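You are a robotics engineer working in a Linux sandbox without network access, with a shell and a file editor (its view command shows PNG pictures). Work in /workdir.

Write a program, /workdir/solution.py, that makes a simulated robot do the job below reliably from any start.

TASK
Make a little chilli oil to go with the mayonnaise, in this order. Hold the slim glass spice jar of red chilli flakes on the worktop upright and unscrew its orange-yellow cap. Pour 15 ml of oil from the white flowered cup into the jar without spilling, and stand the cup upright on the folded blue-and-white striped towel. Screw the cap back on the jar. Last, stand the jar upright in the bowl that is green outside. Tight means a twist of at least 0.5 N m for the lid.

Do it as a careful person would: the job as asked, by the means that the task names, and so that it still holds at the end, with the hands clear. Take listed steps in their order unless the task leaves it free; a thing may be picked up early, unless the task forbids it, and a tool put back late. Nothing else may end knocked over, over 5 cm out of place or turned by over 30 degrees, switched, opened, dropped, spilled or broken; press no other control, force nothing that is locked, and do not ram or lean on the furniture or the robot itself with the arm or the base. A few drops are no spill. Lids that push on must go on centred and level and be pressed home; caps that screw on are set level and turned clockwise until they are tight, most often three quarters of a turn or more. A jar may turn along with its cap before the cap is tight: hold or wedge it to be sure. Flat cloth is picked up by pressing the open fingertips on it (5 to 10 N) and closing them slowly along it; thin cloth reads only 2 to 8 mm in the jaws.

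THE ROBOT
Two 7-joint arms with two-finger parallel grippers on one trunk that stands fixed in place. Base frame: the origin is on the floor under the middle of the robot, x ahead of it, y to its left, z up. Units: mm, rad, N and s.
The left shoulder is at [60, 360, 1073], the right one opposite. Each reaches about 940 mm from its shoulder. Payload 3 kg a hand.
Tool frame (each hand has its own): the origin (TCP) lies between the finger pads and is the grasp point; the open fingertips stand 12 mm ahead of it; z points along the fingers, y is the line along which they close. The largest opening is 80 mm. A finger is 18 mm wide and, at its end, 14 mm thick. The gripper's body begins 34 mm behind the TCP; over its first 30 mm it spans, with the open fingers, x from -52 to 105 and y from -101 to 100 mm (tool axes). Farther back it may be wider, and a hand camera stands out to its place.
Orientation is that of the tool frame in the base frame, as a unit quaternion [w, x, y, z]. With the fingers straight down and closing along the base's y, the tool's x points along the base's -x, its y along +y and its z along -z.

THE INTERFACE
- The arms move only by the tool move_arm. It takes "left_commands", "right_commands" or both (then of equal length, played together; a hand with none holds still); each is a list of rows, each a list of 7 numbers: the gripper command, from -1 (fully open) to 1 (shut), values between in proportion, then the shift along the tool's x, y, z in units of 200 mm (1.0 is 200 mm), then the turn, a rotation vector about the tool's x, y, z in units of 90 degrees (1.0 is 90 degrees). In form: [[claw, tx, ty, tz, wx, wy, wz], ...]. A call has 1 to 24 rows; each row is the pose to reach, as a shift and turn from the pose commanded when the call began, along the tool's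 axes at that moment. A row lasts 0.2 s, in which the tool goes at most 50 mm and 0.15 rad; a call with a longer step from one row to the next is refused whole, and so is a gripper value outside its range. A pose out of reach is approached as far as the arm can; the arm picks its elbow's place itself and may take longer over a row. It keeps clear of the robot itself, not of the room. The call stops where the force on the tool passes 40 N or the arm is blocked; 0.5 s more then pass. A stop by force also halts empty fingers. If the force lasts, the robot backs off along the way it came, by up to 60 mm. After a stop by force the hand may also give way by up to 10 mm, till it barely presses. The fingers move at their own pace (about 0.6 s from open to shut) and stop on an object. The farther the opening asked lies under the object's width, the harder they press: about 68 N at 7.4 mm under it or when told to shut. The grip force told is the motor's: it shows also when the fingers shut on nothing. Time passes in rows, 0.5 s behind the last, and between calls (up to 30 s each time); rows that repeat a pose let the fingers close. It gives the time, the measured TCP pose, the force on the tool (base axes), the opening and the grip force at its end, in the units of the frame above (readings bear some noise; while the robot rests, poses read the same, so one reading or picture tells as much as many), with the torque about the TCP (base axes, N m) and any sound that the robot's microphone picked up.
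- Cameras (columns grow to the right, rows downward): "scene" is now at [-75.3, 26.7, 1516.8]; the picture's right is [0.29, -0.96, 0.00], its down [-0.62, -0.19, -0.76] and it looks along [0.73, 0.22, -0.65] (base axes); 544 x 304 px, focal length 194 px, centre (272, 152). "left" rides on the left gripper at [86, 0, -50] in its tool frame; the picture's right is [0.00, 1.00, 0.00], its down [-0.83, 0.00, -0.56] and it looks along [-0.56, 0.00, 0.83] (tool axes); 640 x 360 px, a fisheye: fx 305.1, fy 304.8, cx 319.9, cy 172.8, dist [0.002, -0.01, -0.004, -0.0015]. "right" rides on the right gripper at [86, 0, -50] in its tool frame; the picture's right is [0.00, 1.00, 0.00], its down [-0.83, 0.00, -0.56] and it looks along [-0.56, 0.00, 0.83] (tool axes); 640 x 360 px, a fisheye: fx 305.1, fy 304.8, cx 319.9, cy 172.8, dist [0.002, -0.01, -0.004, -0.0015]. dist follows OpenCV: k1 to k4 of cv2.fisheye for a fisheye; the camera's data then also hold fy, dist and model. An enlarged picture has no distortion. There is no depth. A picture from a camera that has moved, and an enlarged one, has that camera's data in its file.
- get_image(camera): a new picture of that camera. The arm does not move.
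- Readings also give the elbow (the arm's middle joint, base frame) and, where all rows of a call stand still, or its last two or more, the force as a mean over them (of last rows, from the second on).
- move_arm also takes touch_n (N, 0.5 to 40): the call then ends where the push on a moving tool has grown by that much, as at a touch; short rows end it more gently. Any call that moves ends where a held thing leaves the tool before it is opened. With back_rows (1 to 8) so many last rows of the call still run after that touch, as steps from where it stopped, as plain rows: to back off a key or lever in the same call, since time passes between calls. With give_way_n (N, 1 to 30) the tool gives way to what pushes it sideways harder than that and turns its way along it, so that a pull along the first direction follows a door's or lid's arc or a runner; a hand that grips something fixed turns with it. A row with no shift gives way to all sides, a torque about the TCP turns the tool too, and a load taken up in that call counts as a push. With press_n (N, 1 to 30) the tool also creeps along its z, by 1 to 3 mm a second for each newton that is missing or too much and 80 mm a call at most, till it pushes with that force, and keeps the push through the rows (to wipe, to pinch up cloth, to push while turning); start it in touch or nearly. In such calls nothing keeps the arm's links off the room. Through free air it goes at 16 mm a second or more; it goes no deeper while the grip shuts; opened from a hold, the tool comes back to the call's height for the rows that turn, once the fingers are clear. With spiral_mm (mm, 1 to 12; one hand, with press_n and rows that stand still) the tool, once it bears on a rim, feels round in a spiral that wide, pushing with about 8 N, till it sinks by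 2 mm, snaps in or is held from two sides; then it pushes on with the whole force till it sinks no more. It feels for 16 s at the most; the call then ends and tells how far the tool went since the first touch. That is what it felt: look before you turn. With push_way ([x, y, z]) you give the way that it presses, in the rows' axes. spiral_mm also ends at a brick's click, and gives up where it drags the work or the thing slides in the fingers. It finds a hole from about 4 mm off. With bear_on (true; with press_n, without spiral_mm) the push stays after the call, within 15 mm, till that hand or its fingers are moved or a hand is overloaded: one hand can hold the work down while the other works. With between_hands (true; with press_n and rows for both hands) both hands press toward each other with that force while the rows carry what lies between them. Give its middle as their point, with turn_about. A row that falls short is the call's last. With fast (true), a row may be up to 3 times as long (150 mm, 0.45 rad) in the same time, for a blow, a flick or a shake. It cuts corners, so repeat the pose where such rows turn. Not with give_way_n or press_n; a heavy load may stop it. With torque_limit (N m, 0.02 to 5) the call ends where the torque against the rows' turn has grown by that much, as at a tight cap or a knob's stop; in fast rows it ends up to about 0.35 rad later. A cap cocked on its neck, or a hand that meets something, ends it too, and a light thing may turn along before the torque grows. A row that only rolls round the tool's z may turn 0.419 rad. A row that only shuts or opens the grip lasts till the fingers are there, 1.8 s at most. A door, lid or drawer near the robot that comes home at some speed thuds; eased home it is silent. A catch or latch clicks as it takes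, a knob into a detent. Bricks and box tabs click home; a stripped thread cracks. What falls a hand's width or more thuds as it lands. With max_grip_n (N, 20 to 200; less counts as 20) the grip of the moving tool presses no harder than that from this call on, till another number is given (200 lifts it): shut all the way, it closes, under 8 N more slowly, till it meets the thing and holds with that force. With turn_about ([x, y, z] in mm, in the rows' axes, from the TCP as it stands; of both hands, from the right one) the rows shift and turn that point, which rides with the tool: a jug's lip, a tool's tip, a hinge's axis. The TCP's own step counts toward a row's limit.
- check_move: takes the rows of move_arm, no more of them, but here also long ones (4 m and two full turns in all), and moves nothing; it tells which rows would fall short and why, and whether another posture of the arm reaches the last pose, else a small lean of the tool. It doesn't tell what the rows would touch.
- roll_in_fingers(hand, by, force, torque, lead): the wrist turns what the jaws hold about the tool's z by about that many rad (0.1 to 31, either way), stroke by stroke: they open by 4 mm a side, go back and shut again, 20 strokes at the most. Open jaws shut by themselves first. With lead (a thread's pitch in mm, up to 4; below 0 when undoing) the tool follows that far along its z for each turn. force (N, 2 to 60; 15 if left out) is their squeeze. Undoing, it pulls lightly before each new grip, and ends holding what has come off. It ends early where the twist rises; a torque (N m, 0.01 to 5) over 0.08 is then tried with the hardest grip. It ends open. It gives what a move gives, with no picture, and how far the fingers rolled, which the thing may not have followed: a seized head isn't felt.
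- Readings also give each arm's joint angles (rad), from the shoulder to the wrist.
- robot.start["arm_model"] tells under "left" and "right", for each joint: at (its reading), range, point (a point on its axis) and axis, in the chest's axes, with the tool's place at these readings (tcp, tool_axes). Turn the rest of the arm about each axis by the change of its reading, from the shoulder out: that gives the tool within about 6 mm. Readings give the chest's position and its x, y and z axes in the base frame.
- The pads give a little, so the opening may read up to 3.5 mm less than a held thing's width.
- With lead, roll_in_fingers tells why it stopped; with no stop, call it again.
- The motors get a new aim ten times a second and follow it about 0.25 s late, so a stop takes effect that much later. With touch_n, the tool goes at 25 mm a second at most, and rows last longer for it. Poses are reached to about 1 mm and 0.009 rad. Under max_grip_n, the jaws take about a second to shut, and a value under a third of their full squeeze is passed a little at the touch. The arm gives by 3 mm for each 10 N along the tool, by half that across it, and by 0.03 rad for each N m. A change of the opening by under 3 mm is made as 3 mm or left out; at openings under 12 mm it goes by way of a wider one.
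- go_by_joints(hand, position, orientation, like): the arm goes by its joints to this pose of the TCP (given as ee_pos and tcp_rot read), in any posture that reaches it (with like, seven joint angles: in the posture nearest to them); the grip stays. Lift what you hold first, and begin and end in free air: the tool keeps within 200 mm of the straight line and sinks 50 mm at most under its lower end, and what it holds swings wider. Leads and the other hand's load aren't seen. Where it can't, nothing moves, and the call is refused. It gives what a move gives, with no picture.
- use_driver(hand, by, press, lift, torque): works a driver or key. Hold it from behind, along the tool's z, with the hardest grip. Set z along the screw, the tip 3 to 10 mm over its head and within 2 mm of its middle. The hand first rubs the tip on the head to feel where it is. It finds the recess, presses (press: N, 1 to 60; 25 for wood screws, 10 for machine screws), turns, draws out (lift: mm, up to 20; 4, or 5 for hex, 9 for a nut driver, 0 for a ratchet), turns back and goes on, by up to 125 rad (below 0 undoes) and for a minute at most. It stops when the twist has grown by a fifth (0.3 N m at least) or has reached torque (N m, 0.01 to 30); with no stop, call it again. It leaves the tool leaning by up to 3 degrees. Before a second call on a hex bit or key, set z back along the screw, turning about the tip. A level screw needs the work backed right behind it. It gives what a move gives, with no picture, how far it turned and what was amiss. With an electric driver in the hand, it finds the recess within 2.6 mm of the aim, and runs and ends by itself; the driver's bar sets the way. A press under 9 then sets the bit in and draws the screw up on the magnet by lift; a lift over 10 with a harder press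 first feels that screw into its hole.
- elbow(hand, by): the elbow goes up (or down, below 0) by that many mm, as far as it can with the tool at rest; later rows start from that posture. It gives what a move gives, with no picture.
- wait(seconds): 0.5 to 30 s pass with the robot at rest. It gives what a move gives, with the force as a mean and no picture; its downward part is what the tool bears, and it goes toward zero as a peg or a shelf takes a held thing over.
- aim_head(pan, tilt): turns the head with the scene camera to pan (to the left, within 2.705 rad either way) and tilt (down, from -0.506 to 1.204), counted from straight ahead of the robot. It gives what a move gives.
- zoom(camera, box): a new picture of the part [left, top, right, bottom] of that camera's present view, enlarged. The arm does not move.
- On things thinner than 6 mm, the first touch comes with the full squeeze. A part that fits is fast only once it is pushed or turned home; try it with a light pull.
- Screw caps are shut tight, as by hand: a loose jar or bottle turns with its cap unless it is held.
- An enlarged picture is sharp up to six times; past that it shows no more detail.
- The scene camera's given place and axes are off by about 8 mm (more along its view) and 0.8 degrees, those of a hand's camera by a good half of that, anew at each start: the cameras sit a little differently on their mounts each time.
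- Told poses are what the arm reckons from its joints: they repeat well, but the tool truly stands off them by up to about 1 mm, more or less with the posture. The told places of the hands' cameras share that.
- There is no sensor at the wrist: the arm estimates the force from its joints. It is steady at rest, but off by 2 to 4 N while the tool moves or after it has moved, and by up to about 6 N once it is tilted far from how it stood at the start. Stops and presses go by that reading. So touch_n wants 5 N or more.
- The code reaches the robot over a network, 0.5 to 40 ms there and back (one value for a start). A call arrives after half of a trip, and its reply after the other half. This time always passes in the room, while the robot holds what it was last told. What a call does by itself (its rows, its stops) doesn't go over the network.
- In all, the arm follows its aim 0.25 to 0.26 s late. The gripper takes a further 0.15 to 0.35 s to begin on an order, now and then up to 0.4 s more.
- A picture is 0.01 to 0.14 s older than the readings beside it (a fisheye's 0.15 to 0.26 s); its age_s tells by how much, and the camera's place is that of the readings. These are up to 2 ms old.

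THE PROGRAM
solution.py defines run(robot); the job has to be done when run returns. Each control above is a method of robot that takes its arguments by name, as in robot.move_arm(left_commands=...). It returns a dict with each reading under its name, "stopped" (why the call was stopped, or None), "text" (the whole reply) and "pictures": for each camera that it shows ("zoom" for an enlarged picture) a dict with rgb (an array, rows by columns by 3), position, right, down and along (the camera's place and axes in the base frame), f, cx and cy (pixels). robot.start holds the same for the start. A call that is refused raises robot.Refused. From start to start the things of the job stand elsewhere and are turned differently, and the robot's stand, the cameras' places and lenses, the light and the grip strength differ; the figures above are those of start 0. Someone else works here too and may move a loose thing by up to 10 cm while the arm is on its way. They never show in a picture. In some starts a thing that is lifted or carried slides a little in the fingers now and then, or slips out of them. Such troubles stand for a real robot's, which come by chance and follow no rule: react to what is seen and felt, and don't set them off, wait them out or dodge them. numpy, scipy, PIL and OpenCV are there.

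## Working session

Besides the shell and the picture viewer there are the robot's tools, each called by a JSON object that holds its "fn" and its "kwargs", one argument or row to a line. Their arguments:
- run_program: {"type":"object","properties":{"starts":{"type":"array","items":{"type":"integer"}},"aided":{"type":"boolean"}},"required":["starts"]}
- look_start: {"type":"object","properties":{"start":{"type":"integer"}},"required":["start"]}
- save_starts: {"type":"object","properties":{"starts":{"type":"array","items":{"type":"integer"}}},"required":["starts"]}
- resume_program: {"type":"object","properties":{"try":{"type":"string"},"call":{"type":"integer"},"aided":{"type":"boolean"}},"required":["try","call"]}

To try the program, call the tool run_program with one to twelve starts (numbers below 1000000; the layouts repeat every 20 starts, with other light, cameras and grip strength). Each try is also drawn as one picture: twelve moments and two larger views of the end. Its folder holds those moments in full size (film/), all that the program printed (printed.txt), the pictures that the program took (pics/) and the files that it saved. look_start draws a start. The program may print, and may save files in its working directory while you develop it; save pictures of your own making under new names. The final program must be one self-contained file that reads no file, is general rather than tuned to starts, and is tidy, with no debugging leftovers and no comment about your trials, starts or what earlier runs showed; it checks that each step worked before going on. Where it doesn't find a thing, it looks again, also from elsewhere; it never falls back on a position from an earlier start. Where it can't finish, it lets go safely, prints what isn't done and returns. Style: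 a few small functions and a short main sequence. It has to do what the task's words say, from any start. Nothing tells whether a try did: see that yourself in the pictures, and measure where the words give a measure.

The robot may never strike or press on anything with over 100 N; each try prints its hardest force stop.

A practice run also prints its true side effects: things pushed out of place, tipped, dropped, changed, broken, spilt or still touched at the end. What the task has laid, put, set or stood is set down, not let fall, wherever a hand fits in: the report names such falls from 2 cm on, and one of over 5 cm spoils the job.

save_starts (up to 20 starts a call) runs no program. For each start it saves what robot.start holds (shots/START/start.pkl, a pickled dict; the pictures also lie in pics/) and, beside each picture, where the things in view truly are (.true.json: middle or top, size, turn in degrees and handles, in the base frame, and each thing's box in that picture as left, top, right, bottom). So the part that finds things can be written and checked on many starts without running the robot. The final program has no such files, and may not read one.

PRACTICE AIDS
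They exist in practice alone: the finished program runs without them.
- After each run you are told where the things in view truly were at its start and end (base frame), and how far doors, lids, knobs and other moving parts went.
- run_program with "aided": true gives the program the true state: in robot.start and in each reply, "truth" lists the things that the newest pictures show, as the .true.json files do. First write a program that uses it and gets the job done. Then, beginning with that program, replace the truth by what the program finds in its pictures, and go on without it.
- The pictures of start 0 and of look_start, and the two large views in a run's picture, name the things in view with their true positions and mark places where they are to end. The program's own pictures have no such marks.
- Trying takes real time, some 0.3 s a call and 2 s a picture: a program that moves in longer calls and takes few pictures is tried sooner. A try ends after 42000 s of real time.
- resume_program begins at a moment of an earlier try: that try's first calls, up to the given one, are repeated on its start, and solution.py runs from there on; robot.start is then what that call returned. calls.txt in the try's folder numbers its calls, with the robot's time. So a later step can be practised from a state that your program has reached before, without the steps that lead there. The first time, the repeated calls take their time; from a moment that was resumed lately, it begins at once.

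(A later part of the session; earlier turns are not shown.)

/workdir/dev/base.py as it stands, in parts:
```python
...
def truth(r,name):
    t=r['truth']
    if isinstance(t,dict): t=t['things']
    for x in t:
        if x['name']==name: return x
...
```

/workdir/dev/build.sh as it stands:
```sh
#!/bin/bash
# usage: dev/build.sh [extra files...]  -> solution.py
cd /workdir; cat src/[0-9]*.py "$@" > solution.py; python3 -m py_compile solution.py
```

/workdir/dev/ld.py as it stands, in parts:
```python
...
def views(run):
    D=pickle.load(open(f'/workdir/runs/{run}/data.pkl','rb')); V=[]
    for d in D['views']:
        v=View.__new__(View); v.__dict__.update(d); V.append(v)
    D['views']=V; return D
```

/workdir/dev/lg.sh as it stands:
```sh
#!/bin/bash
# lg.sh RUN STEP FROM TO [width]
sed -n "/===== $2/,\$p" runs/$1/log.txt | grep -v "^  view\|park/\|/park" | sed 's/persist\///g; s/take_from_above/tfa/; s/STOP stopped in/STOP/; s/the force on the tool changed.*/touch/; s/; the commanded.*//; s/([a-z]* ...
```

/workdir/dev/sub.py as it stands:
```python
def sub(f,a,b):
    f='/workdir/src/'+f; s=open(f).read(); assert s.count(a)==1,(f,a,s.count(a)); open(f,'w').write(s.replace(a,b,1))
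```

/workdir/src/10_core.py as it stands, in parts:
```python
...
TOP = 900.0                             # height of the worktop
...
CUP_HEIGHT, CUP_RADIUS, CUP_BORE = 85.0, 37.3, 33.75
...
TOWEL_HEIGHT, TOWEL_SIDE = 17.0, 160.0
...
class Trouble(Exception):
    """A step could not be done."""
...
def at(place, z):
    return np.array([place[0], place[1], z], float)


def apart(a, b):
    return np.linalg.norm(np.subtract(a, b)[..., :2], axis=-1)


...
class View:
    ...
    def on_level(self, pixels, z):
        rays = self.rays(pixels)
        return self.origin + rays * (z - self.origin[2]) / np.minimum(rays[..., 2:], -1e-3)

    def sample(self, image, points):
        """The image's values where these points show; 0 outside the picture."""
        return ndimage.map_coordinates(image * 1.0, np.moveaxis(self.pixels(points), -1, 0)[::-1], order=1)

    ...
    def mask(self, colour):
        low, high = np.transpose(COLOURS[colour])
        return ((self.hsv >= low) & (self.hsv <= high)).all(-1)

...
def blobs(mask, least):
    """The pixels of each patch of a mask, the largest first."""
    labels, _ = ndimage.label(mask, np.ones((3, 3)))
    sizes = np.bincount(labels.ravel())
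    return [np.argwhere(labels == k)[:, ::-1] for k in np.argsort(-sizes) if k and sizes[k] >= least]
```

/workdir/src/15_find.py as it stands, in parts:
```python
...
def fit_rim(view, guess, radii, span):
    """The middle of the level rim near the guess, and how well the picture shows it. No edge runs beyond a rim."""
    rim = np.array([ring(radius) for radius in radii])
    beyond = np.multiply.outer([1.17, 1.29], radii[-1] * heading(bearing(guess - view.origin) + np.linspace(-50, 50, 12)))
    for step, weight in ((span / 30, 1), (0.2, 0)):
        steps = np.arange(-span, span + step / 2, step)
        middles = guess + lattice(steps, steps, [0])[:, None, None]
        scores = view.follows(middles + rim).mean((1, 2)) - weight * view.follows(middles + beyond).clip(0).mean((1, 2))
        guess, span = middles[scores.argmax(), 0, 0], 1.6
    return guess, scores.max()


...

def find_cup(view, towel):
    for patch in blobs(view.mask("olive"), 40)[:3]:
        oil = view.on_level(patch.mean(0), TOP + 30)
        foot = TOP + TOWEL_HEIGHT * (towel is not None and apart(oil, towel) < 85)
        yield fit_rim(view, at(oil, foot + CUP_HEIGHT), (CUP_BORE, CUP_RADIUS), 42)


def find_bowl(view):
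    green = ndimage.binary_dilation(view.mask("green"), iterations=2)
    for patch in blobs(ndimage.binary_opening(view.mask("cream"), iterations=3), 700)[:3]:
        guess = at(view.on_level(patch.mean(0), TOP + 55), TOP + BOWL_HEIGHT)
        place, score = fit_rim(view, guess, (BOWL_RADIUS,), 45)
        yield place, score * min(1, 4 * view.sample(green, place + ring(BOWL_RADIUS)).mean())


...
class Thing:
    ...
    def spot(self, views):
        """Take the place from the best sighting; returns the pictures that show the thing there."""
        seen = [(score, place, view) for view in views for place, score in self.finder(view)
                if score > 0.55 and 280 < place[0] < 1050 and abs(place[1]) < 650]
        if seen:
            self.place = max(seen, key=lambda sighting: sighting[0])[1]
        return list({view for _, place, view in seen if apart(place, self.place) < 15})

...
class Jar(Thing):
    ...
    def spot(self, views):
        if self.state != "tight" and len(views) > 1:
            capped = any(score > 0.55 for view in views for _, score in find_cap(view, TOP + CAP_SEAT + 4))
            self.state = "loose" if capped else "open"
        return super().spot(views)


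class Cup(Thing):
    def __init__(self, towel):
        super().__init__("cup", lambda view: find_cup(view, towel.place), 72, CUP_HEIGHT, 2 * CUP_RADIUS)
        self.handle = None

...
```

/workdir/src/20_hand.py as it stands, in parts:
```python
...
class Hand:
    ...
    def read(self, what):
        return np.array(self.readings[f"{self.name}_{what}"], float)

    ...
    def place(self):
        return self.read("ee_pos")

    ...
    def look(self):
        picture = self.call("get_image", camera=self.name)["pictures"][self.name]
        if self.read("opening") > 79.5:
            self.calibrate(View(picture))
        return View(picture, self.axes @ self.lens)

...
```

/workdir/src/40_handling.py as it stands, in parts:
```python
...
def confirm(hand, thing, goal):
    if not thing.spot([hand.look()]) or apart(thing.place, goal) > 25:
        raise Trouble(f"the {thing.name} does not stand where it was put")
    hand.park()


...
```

{"fn": "run_program", "kwargs": {
  "starts": [1,7,9,17,13,0],
  "aided": true
}}

```text
start 1: the program ran to its end; ended at 508 s after 334 calls; force stops 0; side effects: none; picture: runs/022_start1/film.png
truly, at the start (base frame, mm): chilli flakes jar middle [612.0, 41.0, 950.0], turned -46.0 degrees; flowered cup middle [486.0, -168.0, 943.0], turned 72.0 degrees; folded tea towel middle [526.0, 390.0, 908.0], turned 119.0 degrees; dip bowl top [425.0, -448.0, 908.0], turned 28.0 degrees; lid middle [612.0, 41.0, 994.0], turned -46.0 degrees; speed dial middle [782.0, -391.0, 1269.0], turned to 0.0 degrees (shut 0.0, open 160.0); kitchen scale tare button middle [734.0, 55.0, 919.0], slid to -0.0 (shut 0.0, open 2.0); stick blender middle [769.0, -396.0, 1171.0], turned -70.0 degrees; kitchen scale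 middle [820.0, 110.0, 909.0], turned -90.0 degrees; kettle lid middle [976.0, 364.0, 1115.0], turned to -0.0 degrees (shut 0.0, open 82.0); kettle switch middle [902.0, 282.0, 938.0], turned to 0.0 degrees (shut 0.0, open 14.0)
truly, at the end (base frame, mm): chilli flakes jar middle [424.0, -448.0, 958.0], turned -94.0 degrees; flowered cup middle [518.0, 397.0, 959.0], turned 42.0 degrees; folded tea towel middle [526.0, 390.0, 908.0], turned 119.0 degrees; dip bowl top [425.0, -448.0, 908.0], turned 28.0 degrees; lid middle [424.0, -448.0, 1003.0], turned 32.0 degrees; green bowl middle [425.0, -448.0, 934.0], turned 28.0 degrees; stick blender middle [769.0, -396.0, 1171.0], turned -70.0 degrees; blender shaft middle [720.0, -413.0, 1000.0], turned -70.0 degrees; speed dial middle [782.0, -391.0, 1269.0], turned to 0.0 degrees (shut 0.0, open 160.0); blending beaker middle [693.0, -423.0, 977.0], turned -90.0 degrees
truly, parts that move: speed dial turns from 0 (shut) to 160 (open) degrees: 0 at the start, 0 to 0 on the way, 0 at the end; kitchen scale tare button slides from 0 (shut) to 2 (open) mm: -0 at the start, -0 to -0 on the way, -0 at the end; kettle lid turns from 0 (shut) to 82 (open) degrees: -0 at the start, -0 to -0 on the way, -0 at the end; kettle switch turns from 0 (shut) to 14 (open) degrees: 0 at the start, 0 to 0 on the way, 0 at the end; socket switch turns from -9 (shut) to 9 (open) degrees: 9 at the start, 9 to 9 on the way, 9 at the end; blender turbo key slides from 0 (shut) to 2 (open) mm: -0 at the start, -0 to -0 on the way, -0 at the end; blender on key slides from 0 (shut) to 2 (open) mm: -0 at the start, -0 to -0 on the way, -0 at the end; top drawer slides from 0 (shut) to 475 (open) mm: 0 at the start, 0 to 0 on the way, 0 at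 the end
t 508 depths [22.3, 22.25, 22.0, 17.4]
All done.

start 7: the program ran to its end; ended at 517 s after 345 calls; force stops 0; side effects: none; picture: runs/022_start7/film.png
truly, at the start (base frame, mm): chilli flakes jar middle [698.0, 226.0, 950.0], turned 44.0 degrees; flowered cup middle [516.0, 15.0, 943.0], turned -1.0 degrees; folded tea towel middle [488.0, 344.0, 908.0], turned -14.0 degrees; dip bowl top [488.0, -365.0, 908.0], turned -141.0 degrees; stick blender middle [819.0, -346.0, 1171.0], turned -70.0 degrees; lid middle [698.0, 226.0, 994.0], turned 44.0 degrees; blender shaft middle [770.0, -363.0, 1000.0], turned -70.0 degrees; green bowl middle [488.0, -365.0, 934.0], turned -141.0 degrees; blending beaker middle [743.0, -373.0, 977.0], turned -90.0 degrees
truly, at the end (base frame, mm): chilli flakes jar middle [487.0, -365.0, 958.0], turned 0.0 degrees; flowered cup middle [490.0, 356.0, 959.0], turned 0.0 degrees; folded tea towel middle [488.0, 344.0, 908.0], turned -14.0 degrees; dip bowl top [488.0, -365.0, 908.0], turned -141.0 degrees; lid middle [487.0, -365.0, 1002.0], turned 119.0 degrees; green bowl middle [488.0, -365.0, 934.0], turned -141.0 degrees; stick blender middle [819.0, -346.0, 1171.0], turned -70.0 degrees; blender shaft middle [770.0, -363.0, 1000.0], turned -70.0 degrees; blending beaker middle [743.0, -373.0, 977.0], turned -90.0 degrees; speed dial middle [832.0, -341.0, 1269.0], turned to 0.0 degrees (shut 0.0, open 160.0)
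truly, parts that move: kitchen scale tare button slides from 0 (shut) to 2 (open) mm: -0 at the start, -0 to -0 on the way, -0 at the end; socket switch turns from -9 (shut) to 9 (open) degrees: 9 at the start, 9 to 9 on the way, 9 at the end; kettle switch turns from 0 (shut) to 14 (open) degrees: 0 at the start, 0 to 0 on the way, 0 at the end; kettle lid turns from 0 (shut) to 82 (open) degrees: -0 at the start, -0 to -0 on the way, -0 at the end; top drawer slides from 0 (shut) to 475 (open) mm: 0 at the start, 0 to 0 on the way, 0 at the end; blender turbo key slides from 0 (shut) to 2 (open) mm: -0 at the start, -0 to -0 on the way, -0 at the end; blender on key slides from 0 (shut) to 2 (open) mm: -0 at the start, -0 to -0 on the way, -0 at the end; second drawer slides from 0 (shut) to 475 (open) mm: 0 at the start, 0 to 0 on the way, 0 at the end
t 517 depths [24.51, 24.54, 19.58]
All done.

start 9: the program ran to its end; ended at 489 s after 318 calls; force stops 0; side effects: none; picture: runs/022_start9/film.png
truly, at the start (base frame, mm): chilli flakes jar middle [671.0, 88.0, 950.0], turned -118.0 degrees; flowered cup middle [462.0, 12.0, 943.0], turned 30.0 degrees; folded tea towel middle [449.0, 365.0, 908.0], turned 150.0 degrees; dip bowl top [461.0, -377.0, 908.0], turned 50.0 degrees; blender turbo key middle [795.0, -354.0, 1203.0], slid to -0.0 (shut 0.0, open 2.0); blender on key middle [801.0, -352.0, 1227.0], slid to -0.0 (shut 0.0, open 2.0); stick blender middle [819.0, -346.0, 1171.0], turned -70.0 degrees; speed dial middle [832.0, -341.0, 1269.0], turned to 0.0 degrees (shut 0.0, open 160.0); blender shaft middle [770.0, -363.0, 1000.0], turned -70.0 degrees; blending beaker middle [743.0, -373.0, 977.0], turned -90.0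 degrees; lid middle [671.0, 88.0, 994.0], turned -118.0 degrees; green bowl middle [461.0, -377.0, 934.0], turned 50.0 degrees; blender cord middle [909.0, -269.0, 957.0]
truly, at the end (base frame, mm): chilli flakes jar middle [461.0, -379.0, 958.0], turned -157.0 degrees; flowered cup middle [447.0, 372.0, 959.0], turned 20.0 degrees; folded tea towel middle [449.0, 365.0, 908.0], turned 150.0 degrees; dip bowl top [461.0, -377.0, 908.0], turned 50.0 degrees; lid middle [461.0, -379.0, 1002.0], turned -28.0 degrees; green bowl middle [461.0, -377.0, 934.0], turned 50.0 degrees; stick blender middle [819.0, -346.0, 1171.0], turned -70.0 degrees; blender shaft middle [770.0, -363.0, 1000.0], turned -70.0 degrees; blending beaker middle [743.0, -373.0, 977.0], turned -90.0 degrees; speed dial middle [832.0, -341.0, 1269.0], turned to 0.0 degrees (shut 0.0, open 160.0)
truly, parts that move: blender turbo key slides from 0 (shut) to 2 (open) mm: -0 at the start, -0 to -0 on the way, -0 at the end; blender on key slides from 0 (shut) to 2 (open) mm: -0 at the start, -0 to -0 on the way, -0 at the end; speed dial turns from 0 (shut) to 160 (open) degrees: 0 at the start, 0 to 0 on the way, 0 at the end; kitchen scale tare button slides from 0 (shut) to 2 (open) mm: -0 at the start, -0 to -0 on the way, -0 at the end; socket switch turns from -9 (shut) to 9 (open) degrees: 9 at the start, 9 to 9 on the way, 9 at the end; kettle switch turns from 0 (shut) to 14 (open) degrees: 0 at the start, 0 to 0 on the way, 0 at the end; kettle lid turns from 0 (shut) to 82 (open) degrees: -0 at the start, -0 to -0 on the way, -0 at the end; top drawer slides from 0 (shut) to 475 (open) mm: 0 at the start, 0 to 0 on the way, 0 at the end
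t 489 depths [26.34, 26.49, 21.62]
All done.

start 17: the program ran to its end; ended at 530 s after 350 calls; force stops 0; side effects: none; picture: runs/022_start17/film.png
truly, at the start (base frame, mm): chilli flakes jar middle [586.0, 113.0, 950.0], turned 126.0 degrees; flowered cup middle [377.0, -58.0, 943.0], turned -76.0 degrees; folded tea towel middle [543.0, 339.0, 908.0], turned 78.0 degrees; dip bowl top [455.0, -329.0, 908.0], turned 97.0 degrees; lid middle [586.0, 113.0, 994.0], turned 126.0 degrees; blender on key middle [751.0, -402.0, 1227.0], slid to -0.0 (shut 0.0, open 2.0); blender turbo key middle [745.0, -404.0, 1203.0], slid to -0.0 (shut 0.0, open 2.0); speed dial middle [782.0, -391.0, 1269.0], turned to 0.0 degrees (shut 0.0, open 160.0); stick blender middle [769.0, -396.0, 1171.0], turned -70.0 degrees; green bowl middle [455.0, -329.0, 934.0], turned 97.0 degrees
truly, at the end (base frame, mm): chilli flakes jar middle [453.0, -330.0, 958.0], turned 79.0 degrees; flowered cup middle [551.0, 342.0, 959.0], turned -40.0 degrees; folded tea towel middle [543.0, 339.0, 908.0], turned 78.0 degrees; dip bowl top [455.0, -329.0, 908.0], turned 97.0 degrees; lid middle [453.0, -330.0, 1002.0], turned -163.0 degrees; green bowl middle [455.0, -329.0, 934.0], turned 97.0 degrees; stick blender middle [769.0, -396.0, 1171.0], turned -70.0 degrees; speed dial middle [782.0, -391.0, 1269.0], turned to 0.0 degrees (shut 0.0, open 160.0); blender shaft middle [720.0, -413.0, 1000.0], turned -70.0 degrees; blending beaker middle [693.0, -422.0, 977.0], turned -90.0 degrees
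truly, parts that move: blender on key slides from 0 (shut) to 2 (open) mm: -0 at the start, -0 to -0 on the way, -0 at the end; blender turbo key slides from 0 (shut) to 2 (open) mm: -0 at the start, -0 to -0 on the way, -0 at the end; speed dial turns from 0 (shut) to 160 (open) degrees: 0 at the start, 0 to 0 on the way, 0 at the end; kitchen scale tare button slides from 0 (shut) to 2 (open) mm: -0 at the start, -0 to -0 on the way, -0 at the end; socket switch turns from -9 (shut) to 9 (open) degrees: 9 at the start, 9 to 9 on the way, 9 at the end; kettle lid turns from 0 (shut) to 82 (open) degrees: -0 at the start, -0 to -0 on the way, -0 at the end; kettle switch turns from 0 (shut) to 14 (open) degrees: 0 at the start, 0 to 0 on the way, 0 at the end; top drawer slides from 0 (shut) to 475 (open) mm: 0 at the start, 0 to 0 on the way, 0 at the end
t 530 depths [22.69, 22.65, 17.48]
All done.

start 13: the program ran to its end; ended at 799 s after 531 calls; force stops 0; side effects: none; picture: runs/022_start13/film.png
truly, at the start (base frame, mm): chilli flakes jar middle [665.0, 194.0, 950.0], turned 58.0 degrees; flowered cup middle [538.0, -17.0, 943.0], turned -69.0 degrees; folded tea towel middle [458.0, 157.0, 908.0], turned -73.0 degrees; dip bowl top [484.0, -341.0, 908.0], turned 44.0 degrees; blender turbo key middle [795.0, -354.0, 1203.0], slid to -0.0 (shut 0.0, open 2.0); stick blender middle [819.0, -346.0, 1171.0], turned -70.0 degrees; speed dial middle [832.0, -341.0, 1269.0], turned to 0.0 degrees (shut 0.0, open 160.0); blender shaft middle [770.0, -363.0, 1000.0], turned -70.0 degrees; lid middle [665.0, 194.0, 994.0], turned 58.0 degrees; blending beaker middle [743.0, -373.0, 977.0], turned -90.0 degrees; green bowl middle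 [484.0, -341.0, 934.0], turned 44.0 degrees; blender cord middle [909.0, -269.0, 957.0]; socket switch middle [941.0, -107.0, 952.0], turned to 9.0 degrees (shut -9.0, open 9.0); blender plug middle [920.0, -40.0, 952.0], turned -90.0 degrees; kitchen scale tare button middle [784.0, 105.0, 919.0], slid to -0.0 (shut 0.0, open 2.0)
truly, at the end (base frame, mm): chilli flakes jar middle [484.0, -342.0, 958.0], turned 16.0 degrees; flowered cup middle [466.0, 162.0, 959.0], turned -46.0 degrees; folded tea towel middle [458.0, 157.0, 908.0], turned -73.0 degrees; dip bowl top [484.0, -341.0, 908.0], turned 44.0 degrees; lid middle [484.0, -342.0, 1002.0], turned 138.0 degrees; green bowl middle [484.0, -341.0, 934.0], turned 44.0 degrees; stick blender middle [819.0, -346.0, 1171.0], turned -70.0 degrees; blender shaft middle [770.0, -363.0, 1000.0], turned -70.0 degrees; blending beaker middle [743.0, -373.0, 977.0], turned -90.0 degrees
truly, parts that move: blender turbo key slides from 0 (shut) to 2 (open) mm: -0 at the start, -0 to -0 on the way, -0 at the end; speed dial turns from 0 (shut) to 160 (open) degrees: 0 at the start, 0 to 0 on the way, 0 at the end; socket switch turns from -9 (shut) to 9 (open) degrees: 9 at the start, 9 to 9 on the way, 9 at the end; kitchen scale tare button slides from 0 (shut) to 2 (open) mm: -0 at the start, -0 to -0 on the way, -0 at the end; kettle switch turns from 0 (shut) to 14 (open) degrees: 0 at the start, 0 to 0 on the way, 0 at the end; kettle lid turns from 0 (shut) to 82 (open) degrees: -0 at the start, -0 to -0 on the way, -0 at the end; blender on key slides from 0 (shut) to 2 (open) mm: -0 at the start, -0 to -0 on the way, -0 at the end; top drawer slides from 0 (shut) to 475 (open) mm: 0 at the start, 0 to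 0 on the way, 0 at the end
stand_jar_in_bowl: the bowl is not where it was
stand_jar_in_bowl: the bowl is not where it was
stand_jar_in_bowl: the bowl is not where it was
stand_jar_in_bowl: the bowl is not where it was
t 799 depths [21.63, 21.75, 21.57, 16.88]
All done.

start 0: the program ran to its end; ended at 140 s after 142 calls; force stops 0; side effects: none; picture: runs/022_start0/film.png
truly, at the start (base frame, mm): chilli flakes jar middle [907.0, 316.0, 950.0], turned 56.0 degrees; flowered cup middle [587.0, -34.0, 943.0], turned 12.0 degrees; folded tea towel middle [704.0, 458.0, 908.0], turned 158.0 degrees; dip bowl top [692.0, -241.0, 908.0], turned -164.0 degrees; green bowl middle [692.0, -241.0, 934.0], turned -164.0 degrees
truly, at the end (base frame, mm): chilli flakes jar middle [907.0, 316.0, 950.0], turned 56.0 degrees; flowered cup middle [587.0, -34.0, 943.0], turned 12.0 degrees; folded tea towel middle [704.0, 458.0, 908.0], turned 158.0 degrees; dip bowl top [692.0, -241.0, 908.0], turned -164.0 degrees; green bowl middle [692.0, -241.0, 934.0], turned -164.0 degrees
truly, parts that move: top drawer slides from 0 (shut) to 475 (open) mm: 0 at the start, 0 to 0 on the way, 0 at the end; kitchen scale tare button slides from 0 (shut) to 2 (open) mm: -0 at the start, -0 to -0 on the way, -0 at the end
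open_jar: the cup is not where it was
open_jar: the cup is not where it was
open_jar: the cup is not where it was
open_jar: the cup is not where it was
open_jar: the cup is not where it was
t 140 depths None
Not done: open jar, pour oil, stand cup on towel, shut jar, stand jar in bowl
```

```bash
cd /workdir; dev/lg.sh 022_start0 open_jar 1 5; grep -m3 "spot cup" runs/022_start0/log.txt; python3 - <<'E'
exec(open('dev/ld.py').read())
ims=[cv2.imread(f)[130:250,260:400,::-1][::-1,::-1] for f in sorted(glob.glob('runs/022*/weigh*'))]
print(sorted(glob.glob('runs/022*/weigh*')))
ims=[cv2.imread(f)[60:220,220:420,::-1][::-1,::-1] for f in sorted(glob.glob('runs/022*/weigh*'))]
top=np.hstack(ims)
v=views('022_start0')['views'][4]; print([(p,s) for p,s in find_cup(v,None)],v.truth['cup'])
w=[v for v in views('022_start13')['views'] if v.tag=='persist' and v.opening<45][0]; print([(p,s) for p,s in find_bowl(w)],w.truth['bowl'])
bot=cv2.resize(np.hstack([v.rgb,w.rgb]),(1000,281))
cv2.imwrite('/tmp/m.png',np.vstack([top,bot])[...,::-1])
E
```

```text
===== open_jar
20.2 l sight/travel/_sounds [584.3 -32.7 1088.8 95.9 -15. ] op 80.0 F [-2.3 0.9 -0.2] Mz 0.1 
21.5 l sight/travel/_sounds [583.6 -32.7 1028.8 96. -15. ] op 80.0 F [-1.9 0.3 -2.6] Mz 0.03 
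 spot cup 1 NOT 66.0 
30.4 r survey/travel/_sounds [539.4 -189.7 1218.7 180.1 29.9] op 80.0 F [0.4 -2.6 -0.2] Mz -0.12 
  spot cup 4 [585.6 -48.1 985. ] None err 1.3 -1.7
  spot cup 1 NOT 66.0 
  spot cup 4 [585.7 -44.7 985. ] 66.0 err 1.1 1.8
['runs/022_start1/weigh_stand_jar_in_bowl.png', 'runs/022_start13/weigh_stand_jar_in_bowl.png', 'runs/022_start17/weigh_stand_jar_in_bowl.png', 'runs/022_start7/weigh_stand_jar_in_bowl.png', 'runs/022_start9/weigh_stand_jar_in_bowl.png']
[(array([1189.02, -182.78,  985.  ]), np.float64(0.07508116464242592))] [586.9  -46.49 943.  ]
[(array([ 485.12, -340.9 ,  968.  ]), np.float64(0.475817715171103))] [ 484. -341.  934.]
```

View /tmp/m.png

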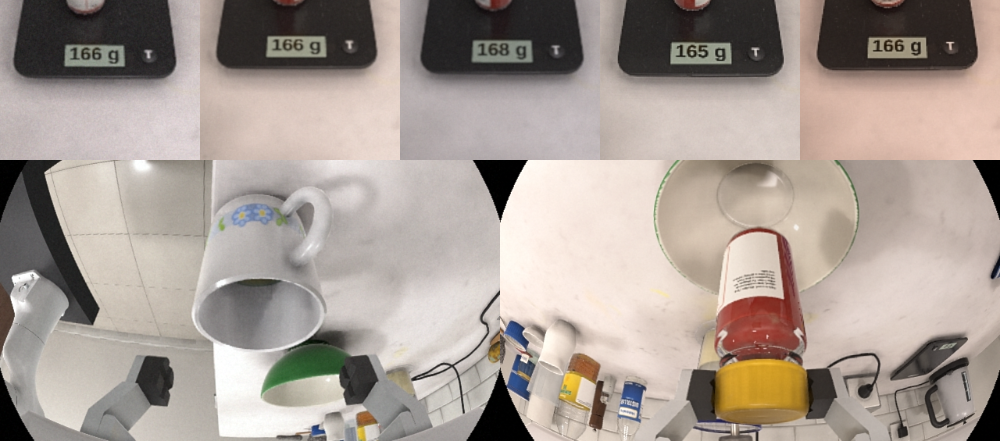

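```bash
cd /workdir; python3 - <<'E'
exec(open('dev/sub.py').read())
sub('15_find.py','''    return guess, scores.max()
''','''    return guess, scores.max() / max(view.sample(np.ones(view.size[::-1]), guess + rim).mean(), 0.7)
''')
sub('15_find.py','''def find_cup(view, towel):
    for patch in blobs(view.mask("olive"), 40)[:3]:
        oil = view.on_level(patch.mean(0), TOP + 30)
        foot = TOP + TOWEL_HEIGHT * (towel is not None and apart(oil, towel) < 85)
        yield fit_rim(view, at(oil, foot + CUP_HEIGHT), (CUP_BORE, CUP_RADIUS), 42)
''','''def find_cup(view, towel, last):
    guesses = [view.on_level(patch.mean(0), TOP + 30) for patch in blobs(view.mask("olive"), 40)[:3]]
    for guess in guesses + [last] * (last is not None):
        foot = TOP + TOWEL_HEIGHT * (towel is not None and apart(guess, towel) < 85)
        yield fit_rim(view, at(guess, foot + CUP_HEIGHT), (CUP_BORE, CUP_RADIUS), 42)
''')
sub('15_find.py','find_cup(view, towel.place)','find_cup(view, towel.place, self.place)')
sub('40_handling.py','''    if not thing.spot([hand.look()]) or apart(thing.place, goal) > 25:
        raise Trouble(f"the {thing.name} does not stand''','''    thing.place = at(goal, thing.place[2] if thing.place is not None else TOP)
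    if not thing.spot([hand.look()]) or apart(thing.place, goal) > 25:
        raise Trouble(f"the {thing.name} does not stand''')
sub('40_handling.py','at(goal, thing.place[2] if thing.place is not None else TOP)','goal')
E
cat > /tmp/g.py <<'E'
exec(open('dev/ld.py').read())
from multiprocessing import Pool
def one(r):
  out=[]
  for i,v in enumerate(views(r)['views'][:50]):
    if v.size[0]!=640: continue
    for n,f in (('cup',lambda v:find_cup(v,v.truth.get('towel'),v.truth['cup']+[9,-7,0] if 'cup' in v.truth else None)),('bowl',find_bowl)):
        if n in v.truth and (n=='bowl' or v.opening>79):
            for p,sc in f(v): out.append((n,r[-2:],i,v.tag[:7],v.opening<45,sc,apart(p,v.truth[n])))
  return out
R=sum(Pool(6).map(one,[f'022_start{s}' for s in (1,7,9,17,13,0)]+['017_start14']),[])
for n in('cup','bowl'):
    A=[r for r in R if r[0]==n]
    print(n,'false',[(r[1:4],round(r[5],2),round(r[6])) for r in sorted([r for r in A if r[6]>10],key=lambda r:-r[5])[:5]])
    print(n,'true',np.percentile([r[5] for r in A if r[6]<=10],[0,5,10,25,50,90]))
print('held',[round(float(r[5]),2) for r in R if r[0]=='bowl' and r[4] and r[3]=='persist' and r[6]<10])
print('cup close',sorted(round(float(r[5]),2) for r in R if r[0]=='cup' and r[3] in('take','shift','stand_c') and r[6]<5)[:12])
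E
python3 /tmp/g.py
```

```text
cup false [(('17', 38, 'take'), np.float64(0.72), 13), (('14', 39, 'take'), np.float64(0.71), 11), (('t1', 34, 'put_cap'), np.float64(0.53), 18), (('t9', 31, 'take'), np.float64(0.51), 13), (('t1', 40, 'take'), np.float64(0.51), 20)]
cup true [0.23 0.47 0.66 0.8  0.87 0.95]
bowl false [(('t7', 34, 'take'), np.float64(0.77), 16), (('t7', 6, 'take'), np.float64(0.7), 14), (('t0', 19, 'take'), np.float64(0.22), 19), (('t0', 24, 'take'), np.float64(0.21), 25), (('t0', 14, 'take'), np.float64(0.21), 19)]
bowl true [0.57 0.61 0.67 0.73 0.82 0.86]
held [0.71, 0.65, 0.7, 0.61, 0.59, 0.68, 0.67]
cup close [0.23, 0.39, 0.45, 0.51, 0.67, 0.67, 0.71, 0.71, 0.71, 0.71, 0.71, 0.77]
```

```bash
cd /workdir; python3 - <<'E'
exec(open('dev/sub.py').read())
sub('15_find.py','score * min(1, 4 * view.sample(green','score * min(1.25, 5 * view.sample(green')
E
bash dev/build.sh dev/hooks.py
```

```text
(no output)
```

{"fn": "run_program", "kwargs": {
  "starts": [100,102,103,104,105,106,108,110],
  "aided": true
}}

```text
start 100: the program ran to its end; ended at 189 s after 178 calls; force stops 0; side effects: none; picture: runs/023_start100/film.png
truly, at the start (base frame, mm): chilli flakes jar middle [907.0, 316.0, 950.0], turned 56.0 degrees; flowered cup middle [587.0, -34.0, 943.0], turned 12.0 degrees; folded tea towel middle [704.0, 458.0, 908.0], turned 158.0 degrees; dip bowl top [692.0, -241.0, 908.0], turned -164.0 degrees; green bowl middle [692.0, -241.0, 934.0], turned -164.0 degrees
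truly, at the end (base frame, mm): chilli flakes jar middle [562.0, 201.0, 950.0], turned 42.0 degrees; flowered cup middle [587.0, -34.0, 943.0], turned 12.0 degrees; folded tea towel middle [704.0, 458.0, 908.0], turned 158.0 degrees; dip bowl top [692.0, -241.0, 908.0], turned -164.0 degrees; lid middle [562.0, 201.0, 994.0], turned 42.0 degrees; green bowl middle [692.0, -241.0, 934.0], turned -164.0 degrees
truly, parts that move: kitchen scale tare button slides from 0 (shut) to 2 (open) mm: -0 at the start, -0 to -0 on the way, -0 at the end; kettle switch turns from 0 (shut) to 14 (open) degrees: 0 at the start, 0 to 0 on the way, 0 at the end; kettle lid turns from 0 (shut) to 82 (open) degrees: -0 at the start, -0 to -0 on the way, -0 at the end
open_jar: the jar is not where it was
open_jar: the jar is not where it was
open_jar: the jar is not where it was
open_jar: the jar is not where it was
open_jar: the jar is not where it was
t 189 depths None
Not done: open jar, pour oil, stand cup on towel, shut jar, stand jar in bowl

start 102: the program ran to its end; ended at 205 s after 187 calls; force stops 0; side effects: none; picture: runs/023_start102/film.png
truly, at the start (base frame, mm): chilli flakes jar middle [812.0, 268.0, 950.0], turned 42.0 degrees; flowered cup middle [543.0, -65.0, 943.0], turned 25.0 degrees; folded tea towel middle [613.0, 161.0, 908.0], turned -70.0 degrees; dip bowl top [611.0, -264.0, 908.0], turned -163.0 degrees; green bowl middle [611.0, -264.0, 934.0], turned -163.0 degrees; lid middle [812.0, 268.0, 994.0], turned 42.0 degrees
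truly, at the end (base frame, mm): chilli flakes jar middle [560.0, -80.0, 950.0], turned 18.0 degrees; flowered cup middle [555.0, 311.0, 943.0], turned 35.0 degrees; folded tea towel middle [613.0, 161.0, 908.0], turned -70.0 degrees; dip bowl top [611.0, -264.0, 908.0], turned -163.0 degrees; green bowl middle [611.0, -264.0, 934.0], turned -163.0 degrees; lid middle [560.0, -80.0, 994.0], turned 18.0 degrees
truly, parts that move: blender turbo key slides from 0 (shut) to 2 (open) mm: -0 at the start, -0 to -0 on the way, -0 at the end; blender on key slides from 0 (shut) to 2 (open) mm: -0 at the start, -0 to -0 on the way, -0 at the end; kitchen scale tare button slides from 0 (shut) to 2 (open) mm: -0 at the start, -0 to -0 on the way, -0 at the end; top drawer slides from 0 (shut) to 475 (open) mm: 0 at the start, 0 to 0 on the way, 0 at the end; second drawer slides from 0 (shut) to 475 (open) mm: 0 at the start, 0 to 0 on the way, 0 at the end; kettle switch turns from 0 (shut) to 14 (open) degrees: 0 at the start, 0 to 0 on the way, 0 at the end; kettle lid turns from 0 (shut) to 82 (open) degrees: -0 at the start, -0 to -0 on the way, -0 at the end; socket switch turns from -9 (shut) to 9 (open) degrees: 9 at the start, 9 to 9 on the way, 9 at the end
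open_jar: there is no room for the hands at the jar
open_jar: the jar slipped or met something
open_jar: there is no room for the hands at the jar
open_jar: there is no room for the hands at the jar
open_jar: there is no room for the hands at the jar
t 206 depths None
Not done: open jar, pour oil, stand cup on towel, shut jar, stand jar in bowl

start 103: the program ran to its end; ended at 508 s after 343 calls; force stops 0; side effects: none; picture: runs/023_start103/film.png
truly, at the start (base frame, mm): chilli flakes jar middle [842.0, 12.0, 950.0], turned -79.0 degrees; flowered cup middle [587.0, -138.0, 943.0], turned -112.0 degrees; folded tea towel middle [671.0, 222.0, 908.0], turned 26.0 degrees; dip bowl top [632.0, -403.0, 908.0], turned -100.0 degrees; green bowl middle [632.0, -403.0, 934.0], turned -100.0 degrees; blender turbo key middle [945.0, -404.0, 1203.0], slid to -0.0 (shut 0.0, open 2.0); lid middle [842.0, 12.0, 994.0], turned -79.0 degrees; blender on key middle [951.0, -402.0, 1227.0], slid to -0.0 (shut 0.0, open 2.0); stick blender middle [969.0, -396.0, 1171.0], turned -70.0 degrees; speed dial middle [982.0, -391.0, 1269.0], turned to 0.0 degrees (shut 0.0, open 160.0); blender shaft middle [920.0, -413.0, 1000.0], turned -70.0 degrees
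truly, at the end (base frame, mm): chilli flakes jar middle [633.0, -406.0, 958.0], turned -131.0 degrees; flowered cup middle [670.0, 230.0, 959.0], turned -22.0 degrees; folded tea towel middle [672.0, 222.0, 908.0], turned 26.0 degrees; dip bowl top [632.0, -403.0, 908.0], turned -100.0 degrees; lid middle [633.0, -406.0, 1002.0], turned -7.0 degrees; green bowl middle [632.0, -403.0, 934.0], turned -100.0 degrees
truly, parts that move: blender turbo key slides from 0 (shut) to 2 (open) mm: -0 at the start, -0 to -0 on the way, -0 at the end; blender on key slides from 0 (shut) to 2 (open) mm: -0 at the start, -0 to -0 on the way, -0 at the end; speed dial turns from 0 (shut) to 160 (open) degrees: 0 at the start, 0 to 0 on the way, 0 at the end; kitchen scale tare button slides from 0 (shut) to 2 (open) mm: -0 at the start, -0 to -0 on the way, -0 at the end; top drawer slides from 0 (shut) to 475 (open) mm: 0 at the start, 0 to 0 on the way, 0 at the end; second drawer slides from 0 (shut) to 475 (open) mm: 0 at the start, 0 to 0 on the way, 0 at the end; socket switch turns from -9 (shut) to 9 (open) degrees: 9 at the start, 9 to 9 on the way, 9 at the end; kettle switch turns from 0 (shut) to 14 (open) degrees: 0 at the start, 0 to 0 on the way, 0 at the end
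t 508 depths [21.55, 21.57, 16.82]
All done.

start 104: the program ran to its end; ended at 446 s after 305 calls; force stops 0; side effects: none; picture: runs/023_start104/film.png
truly, at the start (base frame, mm): chilli flakes jar middle [883.0, 171.0, 950.0], turned 91.0 degrees; flowered cup middle [725.0, 53.0, 943.0], turned 62.0 degrees; folded tea towel middle [797.0, 431.0, 908.0], turned -45.0 degrees; dip bowl top [703.0, -300.0, 908.0], turned 97.0 degrees
truly, at the end (base frame, mm): chilli flakes jar middle [702.0, -302.0, 958.0], turned 48.0 degrees; flowered cup middle [777.0, 428.0, 959.0], turned 70.0 degrees; folded tea towel middle [797.0, 431.0, 908.0], turned -45.0 degrees; dip bowl top [703.0, -300.0, 908.0], turned 97.0 degrees; lid middle [702.0, -302.0, 1002.0], turned 167.0 degrees; green bowl middle [703.0, -300.0, 934.0], turned 97.0 degrees
truly, parts that move: kitchen scale tare button slides from 0 (shut) to 2 (open) mm: -0 at the start, -0 to -0 on the way, -0 at the end; kettle switch turns from 0 (shut) to 14 (open) degrees: 0 at the start, 0 to 0 on the way, 0 at the end; socket switch turns from -9 (shut) to 9 (open) degrees: 9 at the start, 9 to 9 on the way, 9 at the end; kettle lid turns from 0 (shut) to 82 (open) degrees: -0 at the start, -0 to -0 on the way, -0 at the end; top drawer slides from 0 (shut) to 475 (open) mm: 0 at the start, 0 to 0 on the way, 0 at the end; second drawer slides from 0 (shut) to 475 (open) mm: 0 at the start, 0 to 0 on the way, 0 at the end; blender turbo key slides from 0 (shut) to 2 (open) mm: -0 at the start, -0 to -0 on the way, -0 at the end; blender on key slides from 0 (shut) to 2 (open) mm: -0 at the start, -0 to -0 on the way, -0 at the end
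t 446 depths [26.38, 26.47, 21.25]
All done.

start 105: the program ran to its end; ended at 590 s after 383 calls; force stops 0; side effects: none; picture: runs/023_start105/film.png
truly, at the start (base frame, mm): chilli flakes jar middle [753.0, 126.0, 950.0], turned -148.0 degrees; flowered cup middle [680.0, -116.0, 943.0], turned -129.0 degrees; folded tea towel middle [705.0, 342.0, 908.0], turned 130.0 degrees; dip bowl top [662.0, -327.0, 908.0], turned 99.0 degrees; lid middle [753.0, 126.0, 994.0], turned -148.0 degrees; blender on key middle [951.0, -352.0, 1227.0], slid to -0.0 (shut 0.0, open 2.0); blender turbo key middle [945.0, -354.0, 1203.0], slid to -0.0 (shut 0.0, open 2.0); green bowl middle [662.0, -327.0, 934.0], turned 99.0 degrees; stick blender middle [969.0, -346.0, 1171.0], turned -70.0 degrees
truly, at the end (base frame, mm): chilli flakes jar middle [663.0, -327.0, 958.0], turned 155.0 degrees; flowered cup middle [704.0, 349.0, 959.0], turned -23.0 degrees; folded tea towel middle [705.0, 342.0, 908.0], turned 130.0 degrees; dip bowl top [662.0, -327.0, 908.0], turned 99.0 degrees; lid middle [663.0, -327.0, 1003.0], turned -75.0 degrees; green bowl middle [662.0, -327.0, 934.0], turned 99.0 degrees
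truly, parts that move: blender on key slides from 0 (shut) to 2 (open) mm: -0 at the start, -0 to -0 on the way, -0 at the end; blender turbo key slides from 0 (shut) to 2 (open) mm: -0 at the start, -0 to -0 on the way, -0 at the end; kitchen scale tare button slides from 0 (shut) to 2 (open) mm: -0 at the start, -0 to -0 on the way, -0 at the end; kettle switch turns from 0 (shut) to 14 (open) degrees: 0 at the start, 0 to 0 on the way, 0 at the end; socket switch turns from -9 (shut) to 9 (open) degrees: 9 at the start, 9 to 9 on the way, 9 at the end; top drawer slides from 0 (shut) to 475 (open) mm: 0 at the start, 0 to 0 on the way, 0 at the end; second drawer slides from 0 (shut) to 475 (open) mm: 0 at the start, 0 to 0 on the way, 0 at the end; speed dial turns from 0 (shut) to 160 (open) degrees: 0 at the start, 0 to 0 on the way, 0 at the end
open_jar: the jar slipped or met something
open_jar: the jar slipped or met something
t 590 depths [20.84, 20.72, 20.84, 16.68]
All done.

start 106: the program ran to its end; ended at 474 s after 309 calls; force stops 0; side effects: none; picture: runs/023_start106/film.png
truly, at the start (base frame, mm): chilli flakes jar middle [695.0, -64.0, 950.0], turned -23.0 degrees; flowered cup middle [534.0, -206.0, 943.0], turned 160.0 degrees; folded tea towel middle [480.0, 304.0, 908.0], turned 26.0 degrees; dip bowl top [529.0, -480.0, 908.0], turned -107.0 degrees; green bowl middle [529.0, -480.0, 934.0], turned -107.0 degrees; lid middle [695.0, -64.0, 994.0], turned -23.0 degrees
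truly, at the end (base frame, mm): chilli flakes jar middle [528.0, -481.0, 958.0], turned -60.0 degrees; flowered cup middle [485.0, 281.0, 959.0], turned -155.0 degrees; folded tea towel middle [480.0, 304.0, 908.0], turned 26.0 degrees; dip bowl top [529.0, -480.0, 908.0], turned -107.0 degrees; lid middle [528.0, -481.0, 1003.0], turned 71.0 degrees; green bowl middle [529.0, -480.0, 934.0], turned -107.0 degrees; blender turbo key middle [845.0, -504.0, 1203.0], slid to -0.0 (shut 0.0, open 2.0); blender on key middle [851.0, -502.0, 1227.0], slid to -0.0 (shut 0.0, open 2.0)
truly, parts that move: kitchen scale tare button slides from 0 (shut) to 2 (open) mm: -0 at the start, -0 to -0 on the way, -0 at the end; socket switch turns from -9 (shut) to 9 (open) degrees: 9 at the start, 9 to 9 on the way, 9 at the end; kettle switch turns from 0 (shut) to 14 (open) degrees: 0 at the start, 0 to 0 on the way, 0 at the end; top drawer slides from 0 (shut) to 475 (open) mm: 0 at the start, 0 to 0 on the way, 0 at the end; blender turbo key slides from 0 (shut) to 2 (open) mm: -0 at the start, -0 to -0 on the way, -0 at the end; blender on key slides from 0 (shut) to 2 (open) mm: -0 at the start, -0 to -0 on the way, -0 at the end; second drawer slides from 0 (shut) to 475 (open) mm: 0 at the start, 0 to 0 on the way, 0 at the end; speed dial turns from 0 (shut) to 160 (open) degrees: 0 at the start, 0 to 0 on the way, 0 at the end
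t 474 depths [24.29, 24.28, 19.29]
All done.

start 108: the program ran to its end; ended at 472 s after 302 calls; force stops 0; side effects: none; picture: runs/023_start108/film.png
truly, at the start (base frame, mm): chilli flakes jar middle [775.0, 89.0, 950.0], turned 32.0 degrees; flowered cup middle [732.0, -129.0, 943.0], turned 172.0 degrees; folded tea towel middle [638.0, 394.0, 908.0], turned -8.0 degrees; dip bowl top [621.0, -418.0, 908.0], turned -179.0 degrees; lid middle [775.0, 89.0, 994.0], turned 32.0 degrees; green bowl middle [621.0, -418.0, 934.0], turned -179.0 degrees; blender on key middle [951.0, -402.0, 1227.0], slid to -0.0 (shut 0.0, open 2.0); blender turbo key middle [945.0, -404.0, 1203.0], slid to -0.0 (shut 0.0, open 2.0); stick blender middle [969.0, -396.0, 1171.0], turned -70.0 degrees; speed dial middle [982.0, -391.0, 1269.0], turned to 0.0 degrees (shut 0.0, open 160.0)
truly, at the end (base frame, mm): chilli flakes jar middle [622.0, -420.0, 958.0], turned -26.0 degrees; flowered cup middle [639.0, 376.0, 959.0], turned -155.0 degrees; folded tea towel middle [638.0, 393.0, 908.0], turned -8.0 degrees; dip bowl top [621.0, -418.0, 908.0], turned -179.0 degrees; lid middle [622.0, -420.0, 1003.0], turned 107.0 degrees; green bowl middle [621.0, -418.0, 934.0], turned -179.0 degrees
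truly, parts that move: blender on key slides from 0 (shut) to 2 (open) mm: -0 at the start, -0 to -0 on the way, -0 at the end; blender turbo key slides from 0 (shut) to 2 (open) mm: -0 at the start, -0 to -0 on the way, -0 at the end; speed dial turns from 0 (shut) to 160 (open) degrees: 0 at the start, 0 to 0 on the way, 0 at the end; kitchen scale tare button slides from 0 (shut) to 2 (open) mm: -0 at the start, -0 to -0 on the way, -0 at the end; kettle switch turns from 0 (shut) to 14 (open) degrees: 0 at the start, 0 to 0 on the way, 0 at the end; socket switch turns from -9 (shut) to 9 (open) degrees: 9 at the start, 9 to 9 on the way, 9 at the end; top drawer slides from 0 (shut) to 475 (open) mm: 0 at the start, 0 to 0 on the way, 0 at the end; second drawer slides from 0 (shut) to 475 (open) mm: 0 at the start, 0 to 0 on the way, 0 at the end
t 472 depths [19.34, 19.37, 14.87]
All done.

start 110: the program ran to its end; ended at 639 s after 395 calls; force stops 0; side effects: none; picture: runs/023_start110/film.png
truly, at the start (base frame, mm): chilli flakes jar middle [673.0, 235.0, 950.0], turned 124.0 degrees; flowered cup middle [533.0, -26.0, 943.0], turned -163.0 degrees; folded tea towel middle [565.0, 415.0, 908.0], turned 161.0 degrees; dip bowl top [470.0, -429.0, 908.0], turned -124.0 degrees; lid middle [673.0, 235.0, 994.0], turned 124.0 degrees; blender on key middle [801.0, -352.0, 1227.0], slid to -0.0 (shut 0.0, open 2.0); blender turbo key middle [795.0, -354.0, 1203.0], slid to -0.0 (shut 0.0, open 2.0); speed dial middle [832.0, -341.0, 1269.0], turned to 0.0 degrees (shut 0.0, open 160.0)
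truly, at the end (base frame, mm): chilli flakes jar middle [468.0, -430.0, 958.0], turned 135.0 degrees; flowered cup middle [561.0, 419.0, 959.0], turned 20.0 degrees; folded tea towel middle [565.0, 415.0, 908.0], turned 161.0 degrees; dip bowl top [470.0, -429.0, 908.0], turned -124.0 degrees; lid middle [468.0, -430.0, 1003.0], turned 159.0 degrees; green bowl middle [470.0, -429.0, 934.0], turned -124.0 degrees; blender turbo key middle [795.0, -354.0, 1203.0], slid to -0.0 (shut 0.0, open 2.0); blender on key middle [801.0, -352.0, 1227.0], slid to -0.0 (shut 0.0, open 2.0); stick blender middle [819.0, -346.0, 1171.0], turned -70.0 degrees; blender shaft middle [770.0, -363.0, 1000.0], turned -70.0 degrees; blending beaker middle [743.0, -373.0, 977.0], turned -90.0 degrees; speed dial middle [832.0, -341.0, 1269.0], turned to 0.0 degrees (shut 0.0, open 160.0)
truly, parts that move: blender on key slides from 0 (shut) to 2 (open) mm: -0 at the start, -0 to -0 on the way, -0 at the end; blender turbo key slides from 0 (shut) to 2 (open) mm: -0 at the start, -0 to -0 on the way, -0 at the end; speed dial turns from 0 (shut) to 160 (open) degrees: 0 at the start, 0 to 0 on the way, 0 at the end; kitchen scale tare button slides from 0 (shut) to 2 (open) mm: -0 at the start, -0 to -0 on the way, -0 at the end; socket switch turns from -9 (shut) to 9 (open) degrees: 9 at the start, 9 to 9 on the way, 9 at the end; kettle switch turns from 0 (shut) to 14 (open) degrees: 0 at the start, 0 to 0 on the way, 0 at the end; kettle lid turns from 0 (shut) to 82 (open) degrees: -0 at the start, -0 to -0 on the way, -0 at the end; top drawer slides from 0 (shut) to 475 (open) mm: 0 at the start, 0 to 0 on the way, 0 at the end
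open_jar: the cap does not turn
t 639 depths [24.87, 24.92, 20.09]
All done.
```

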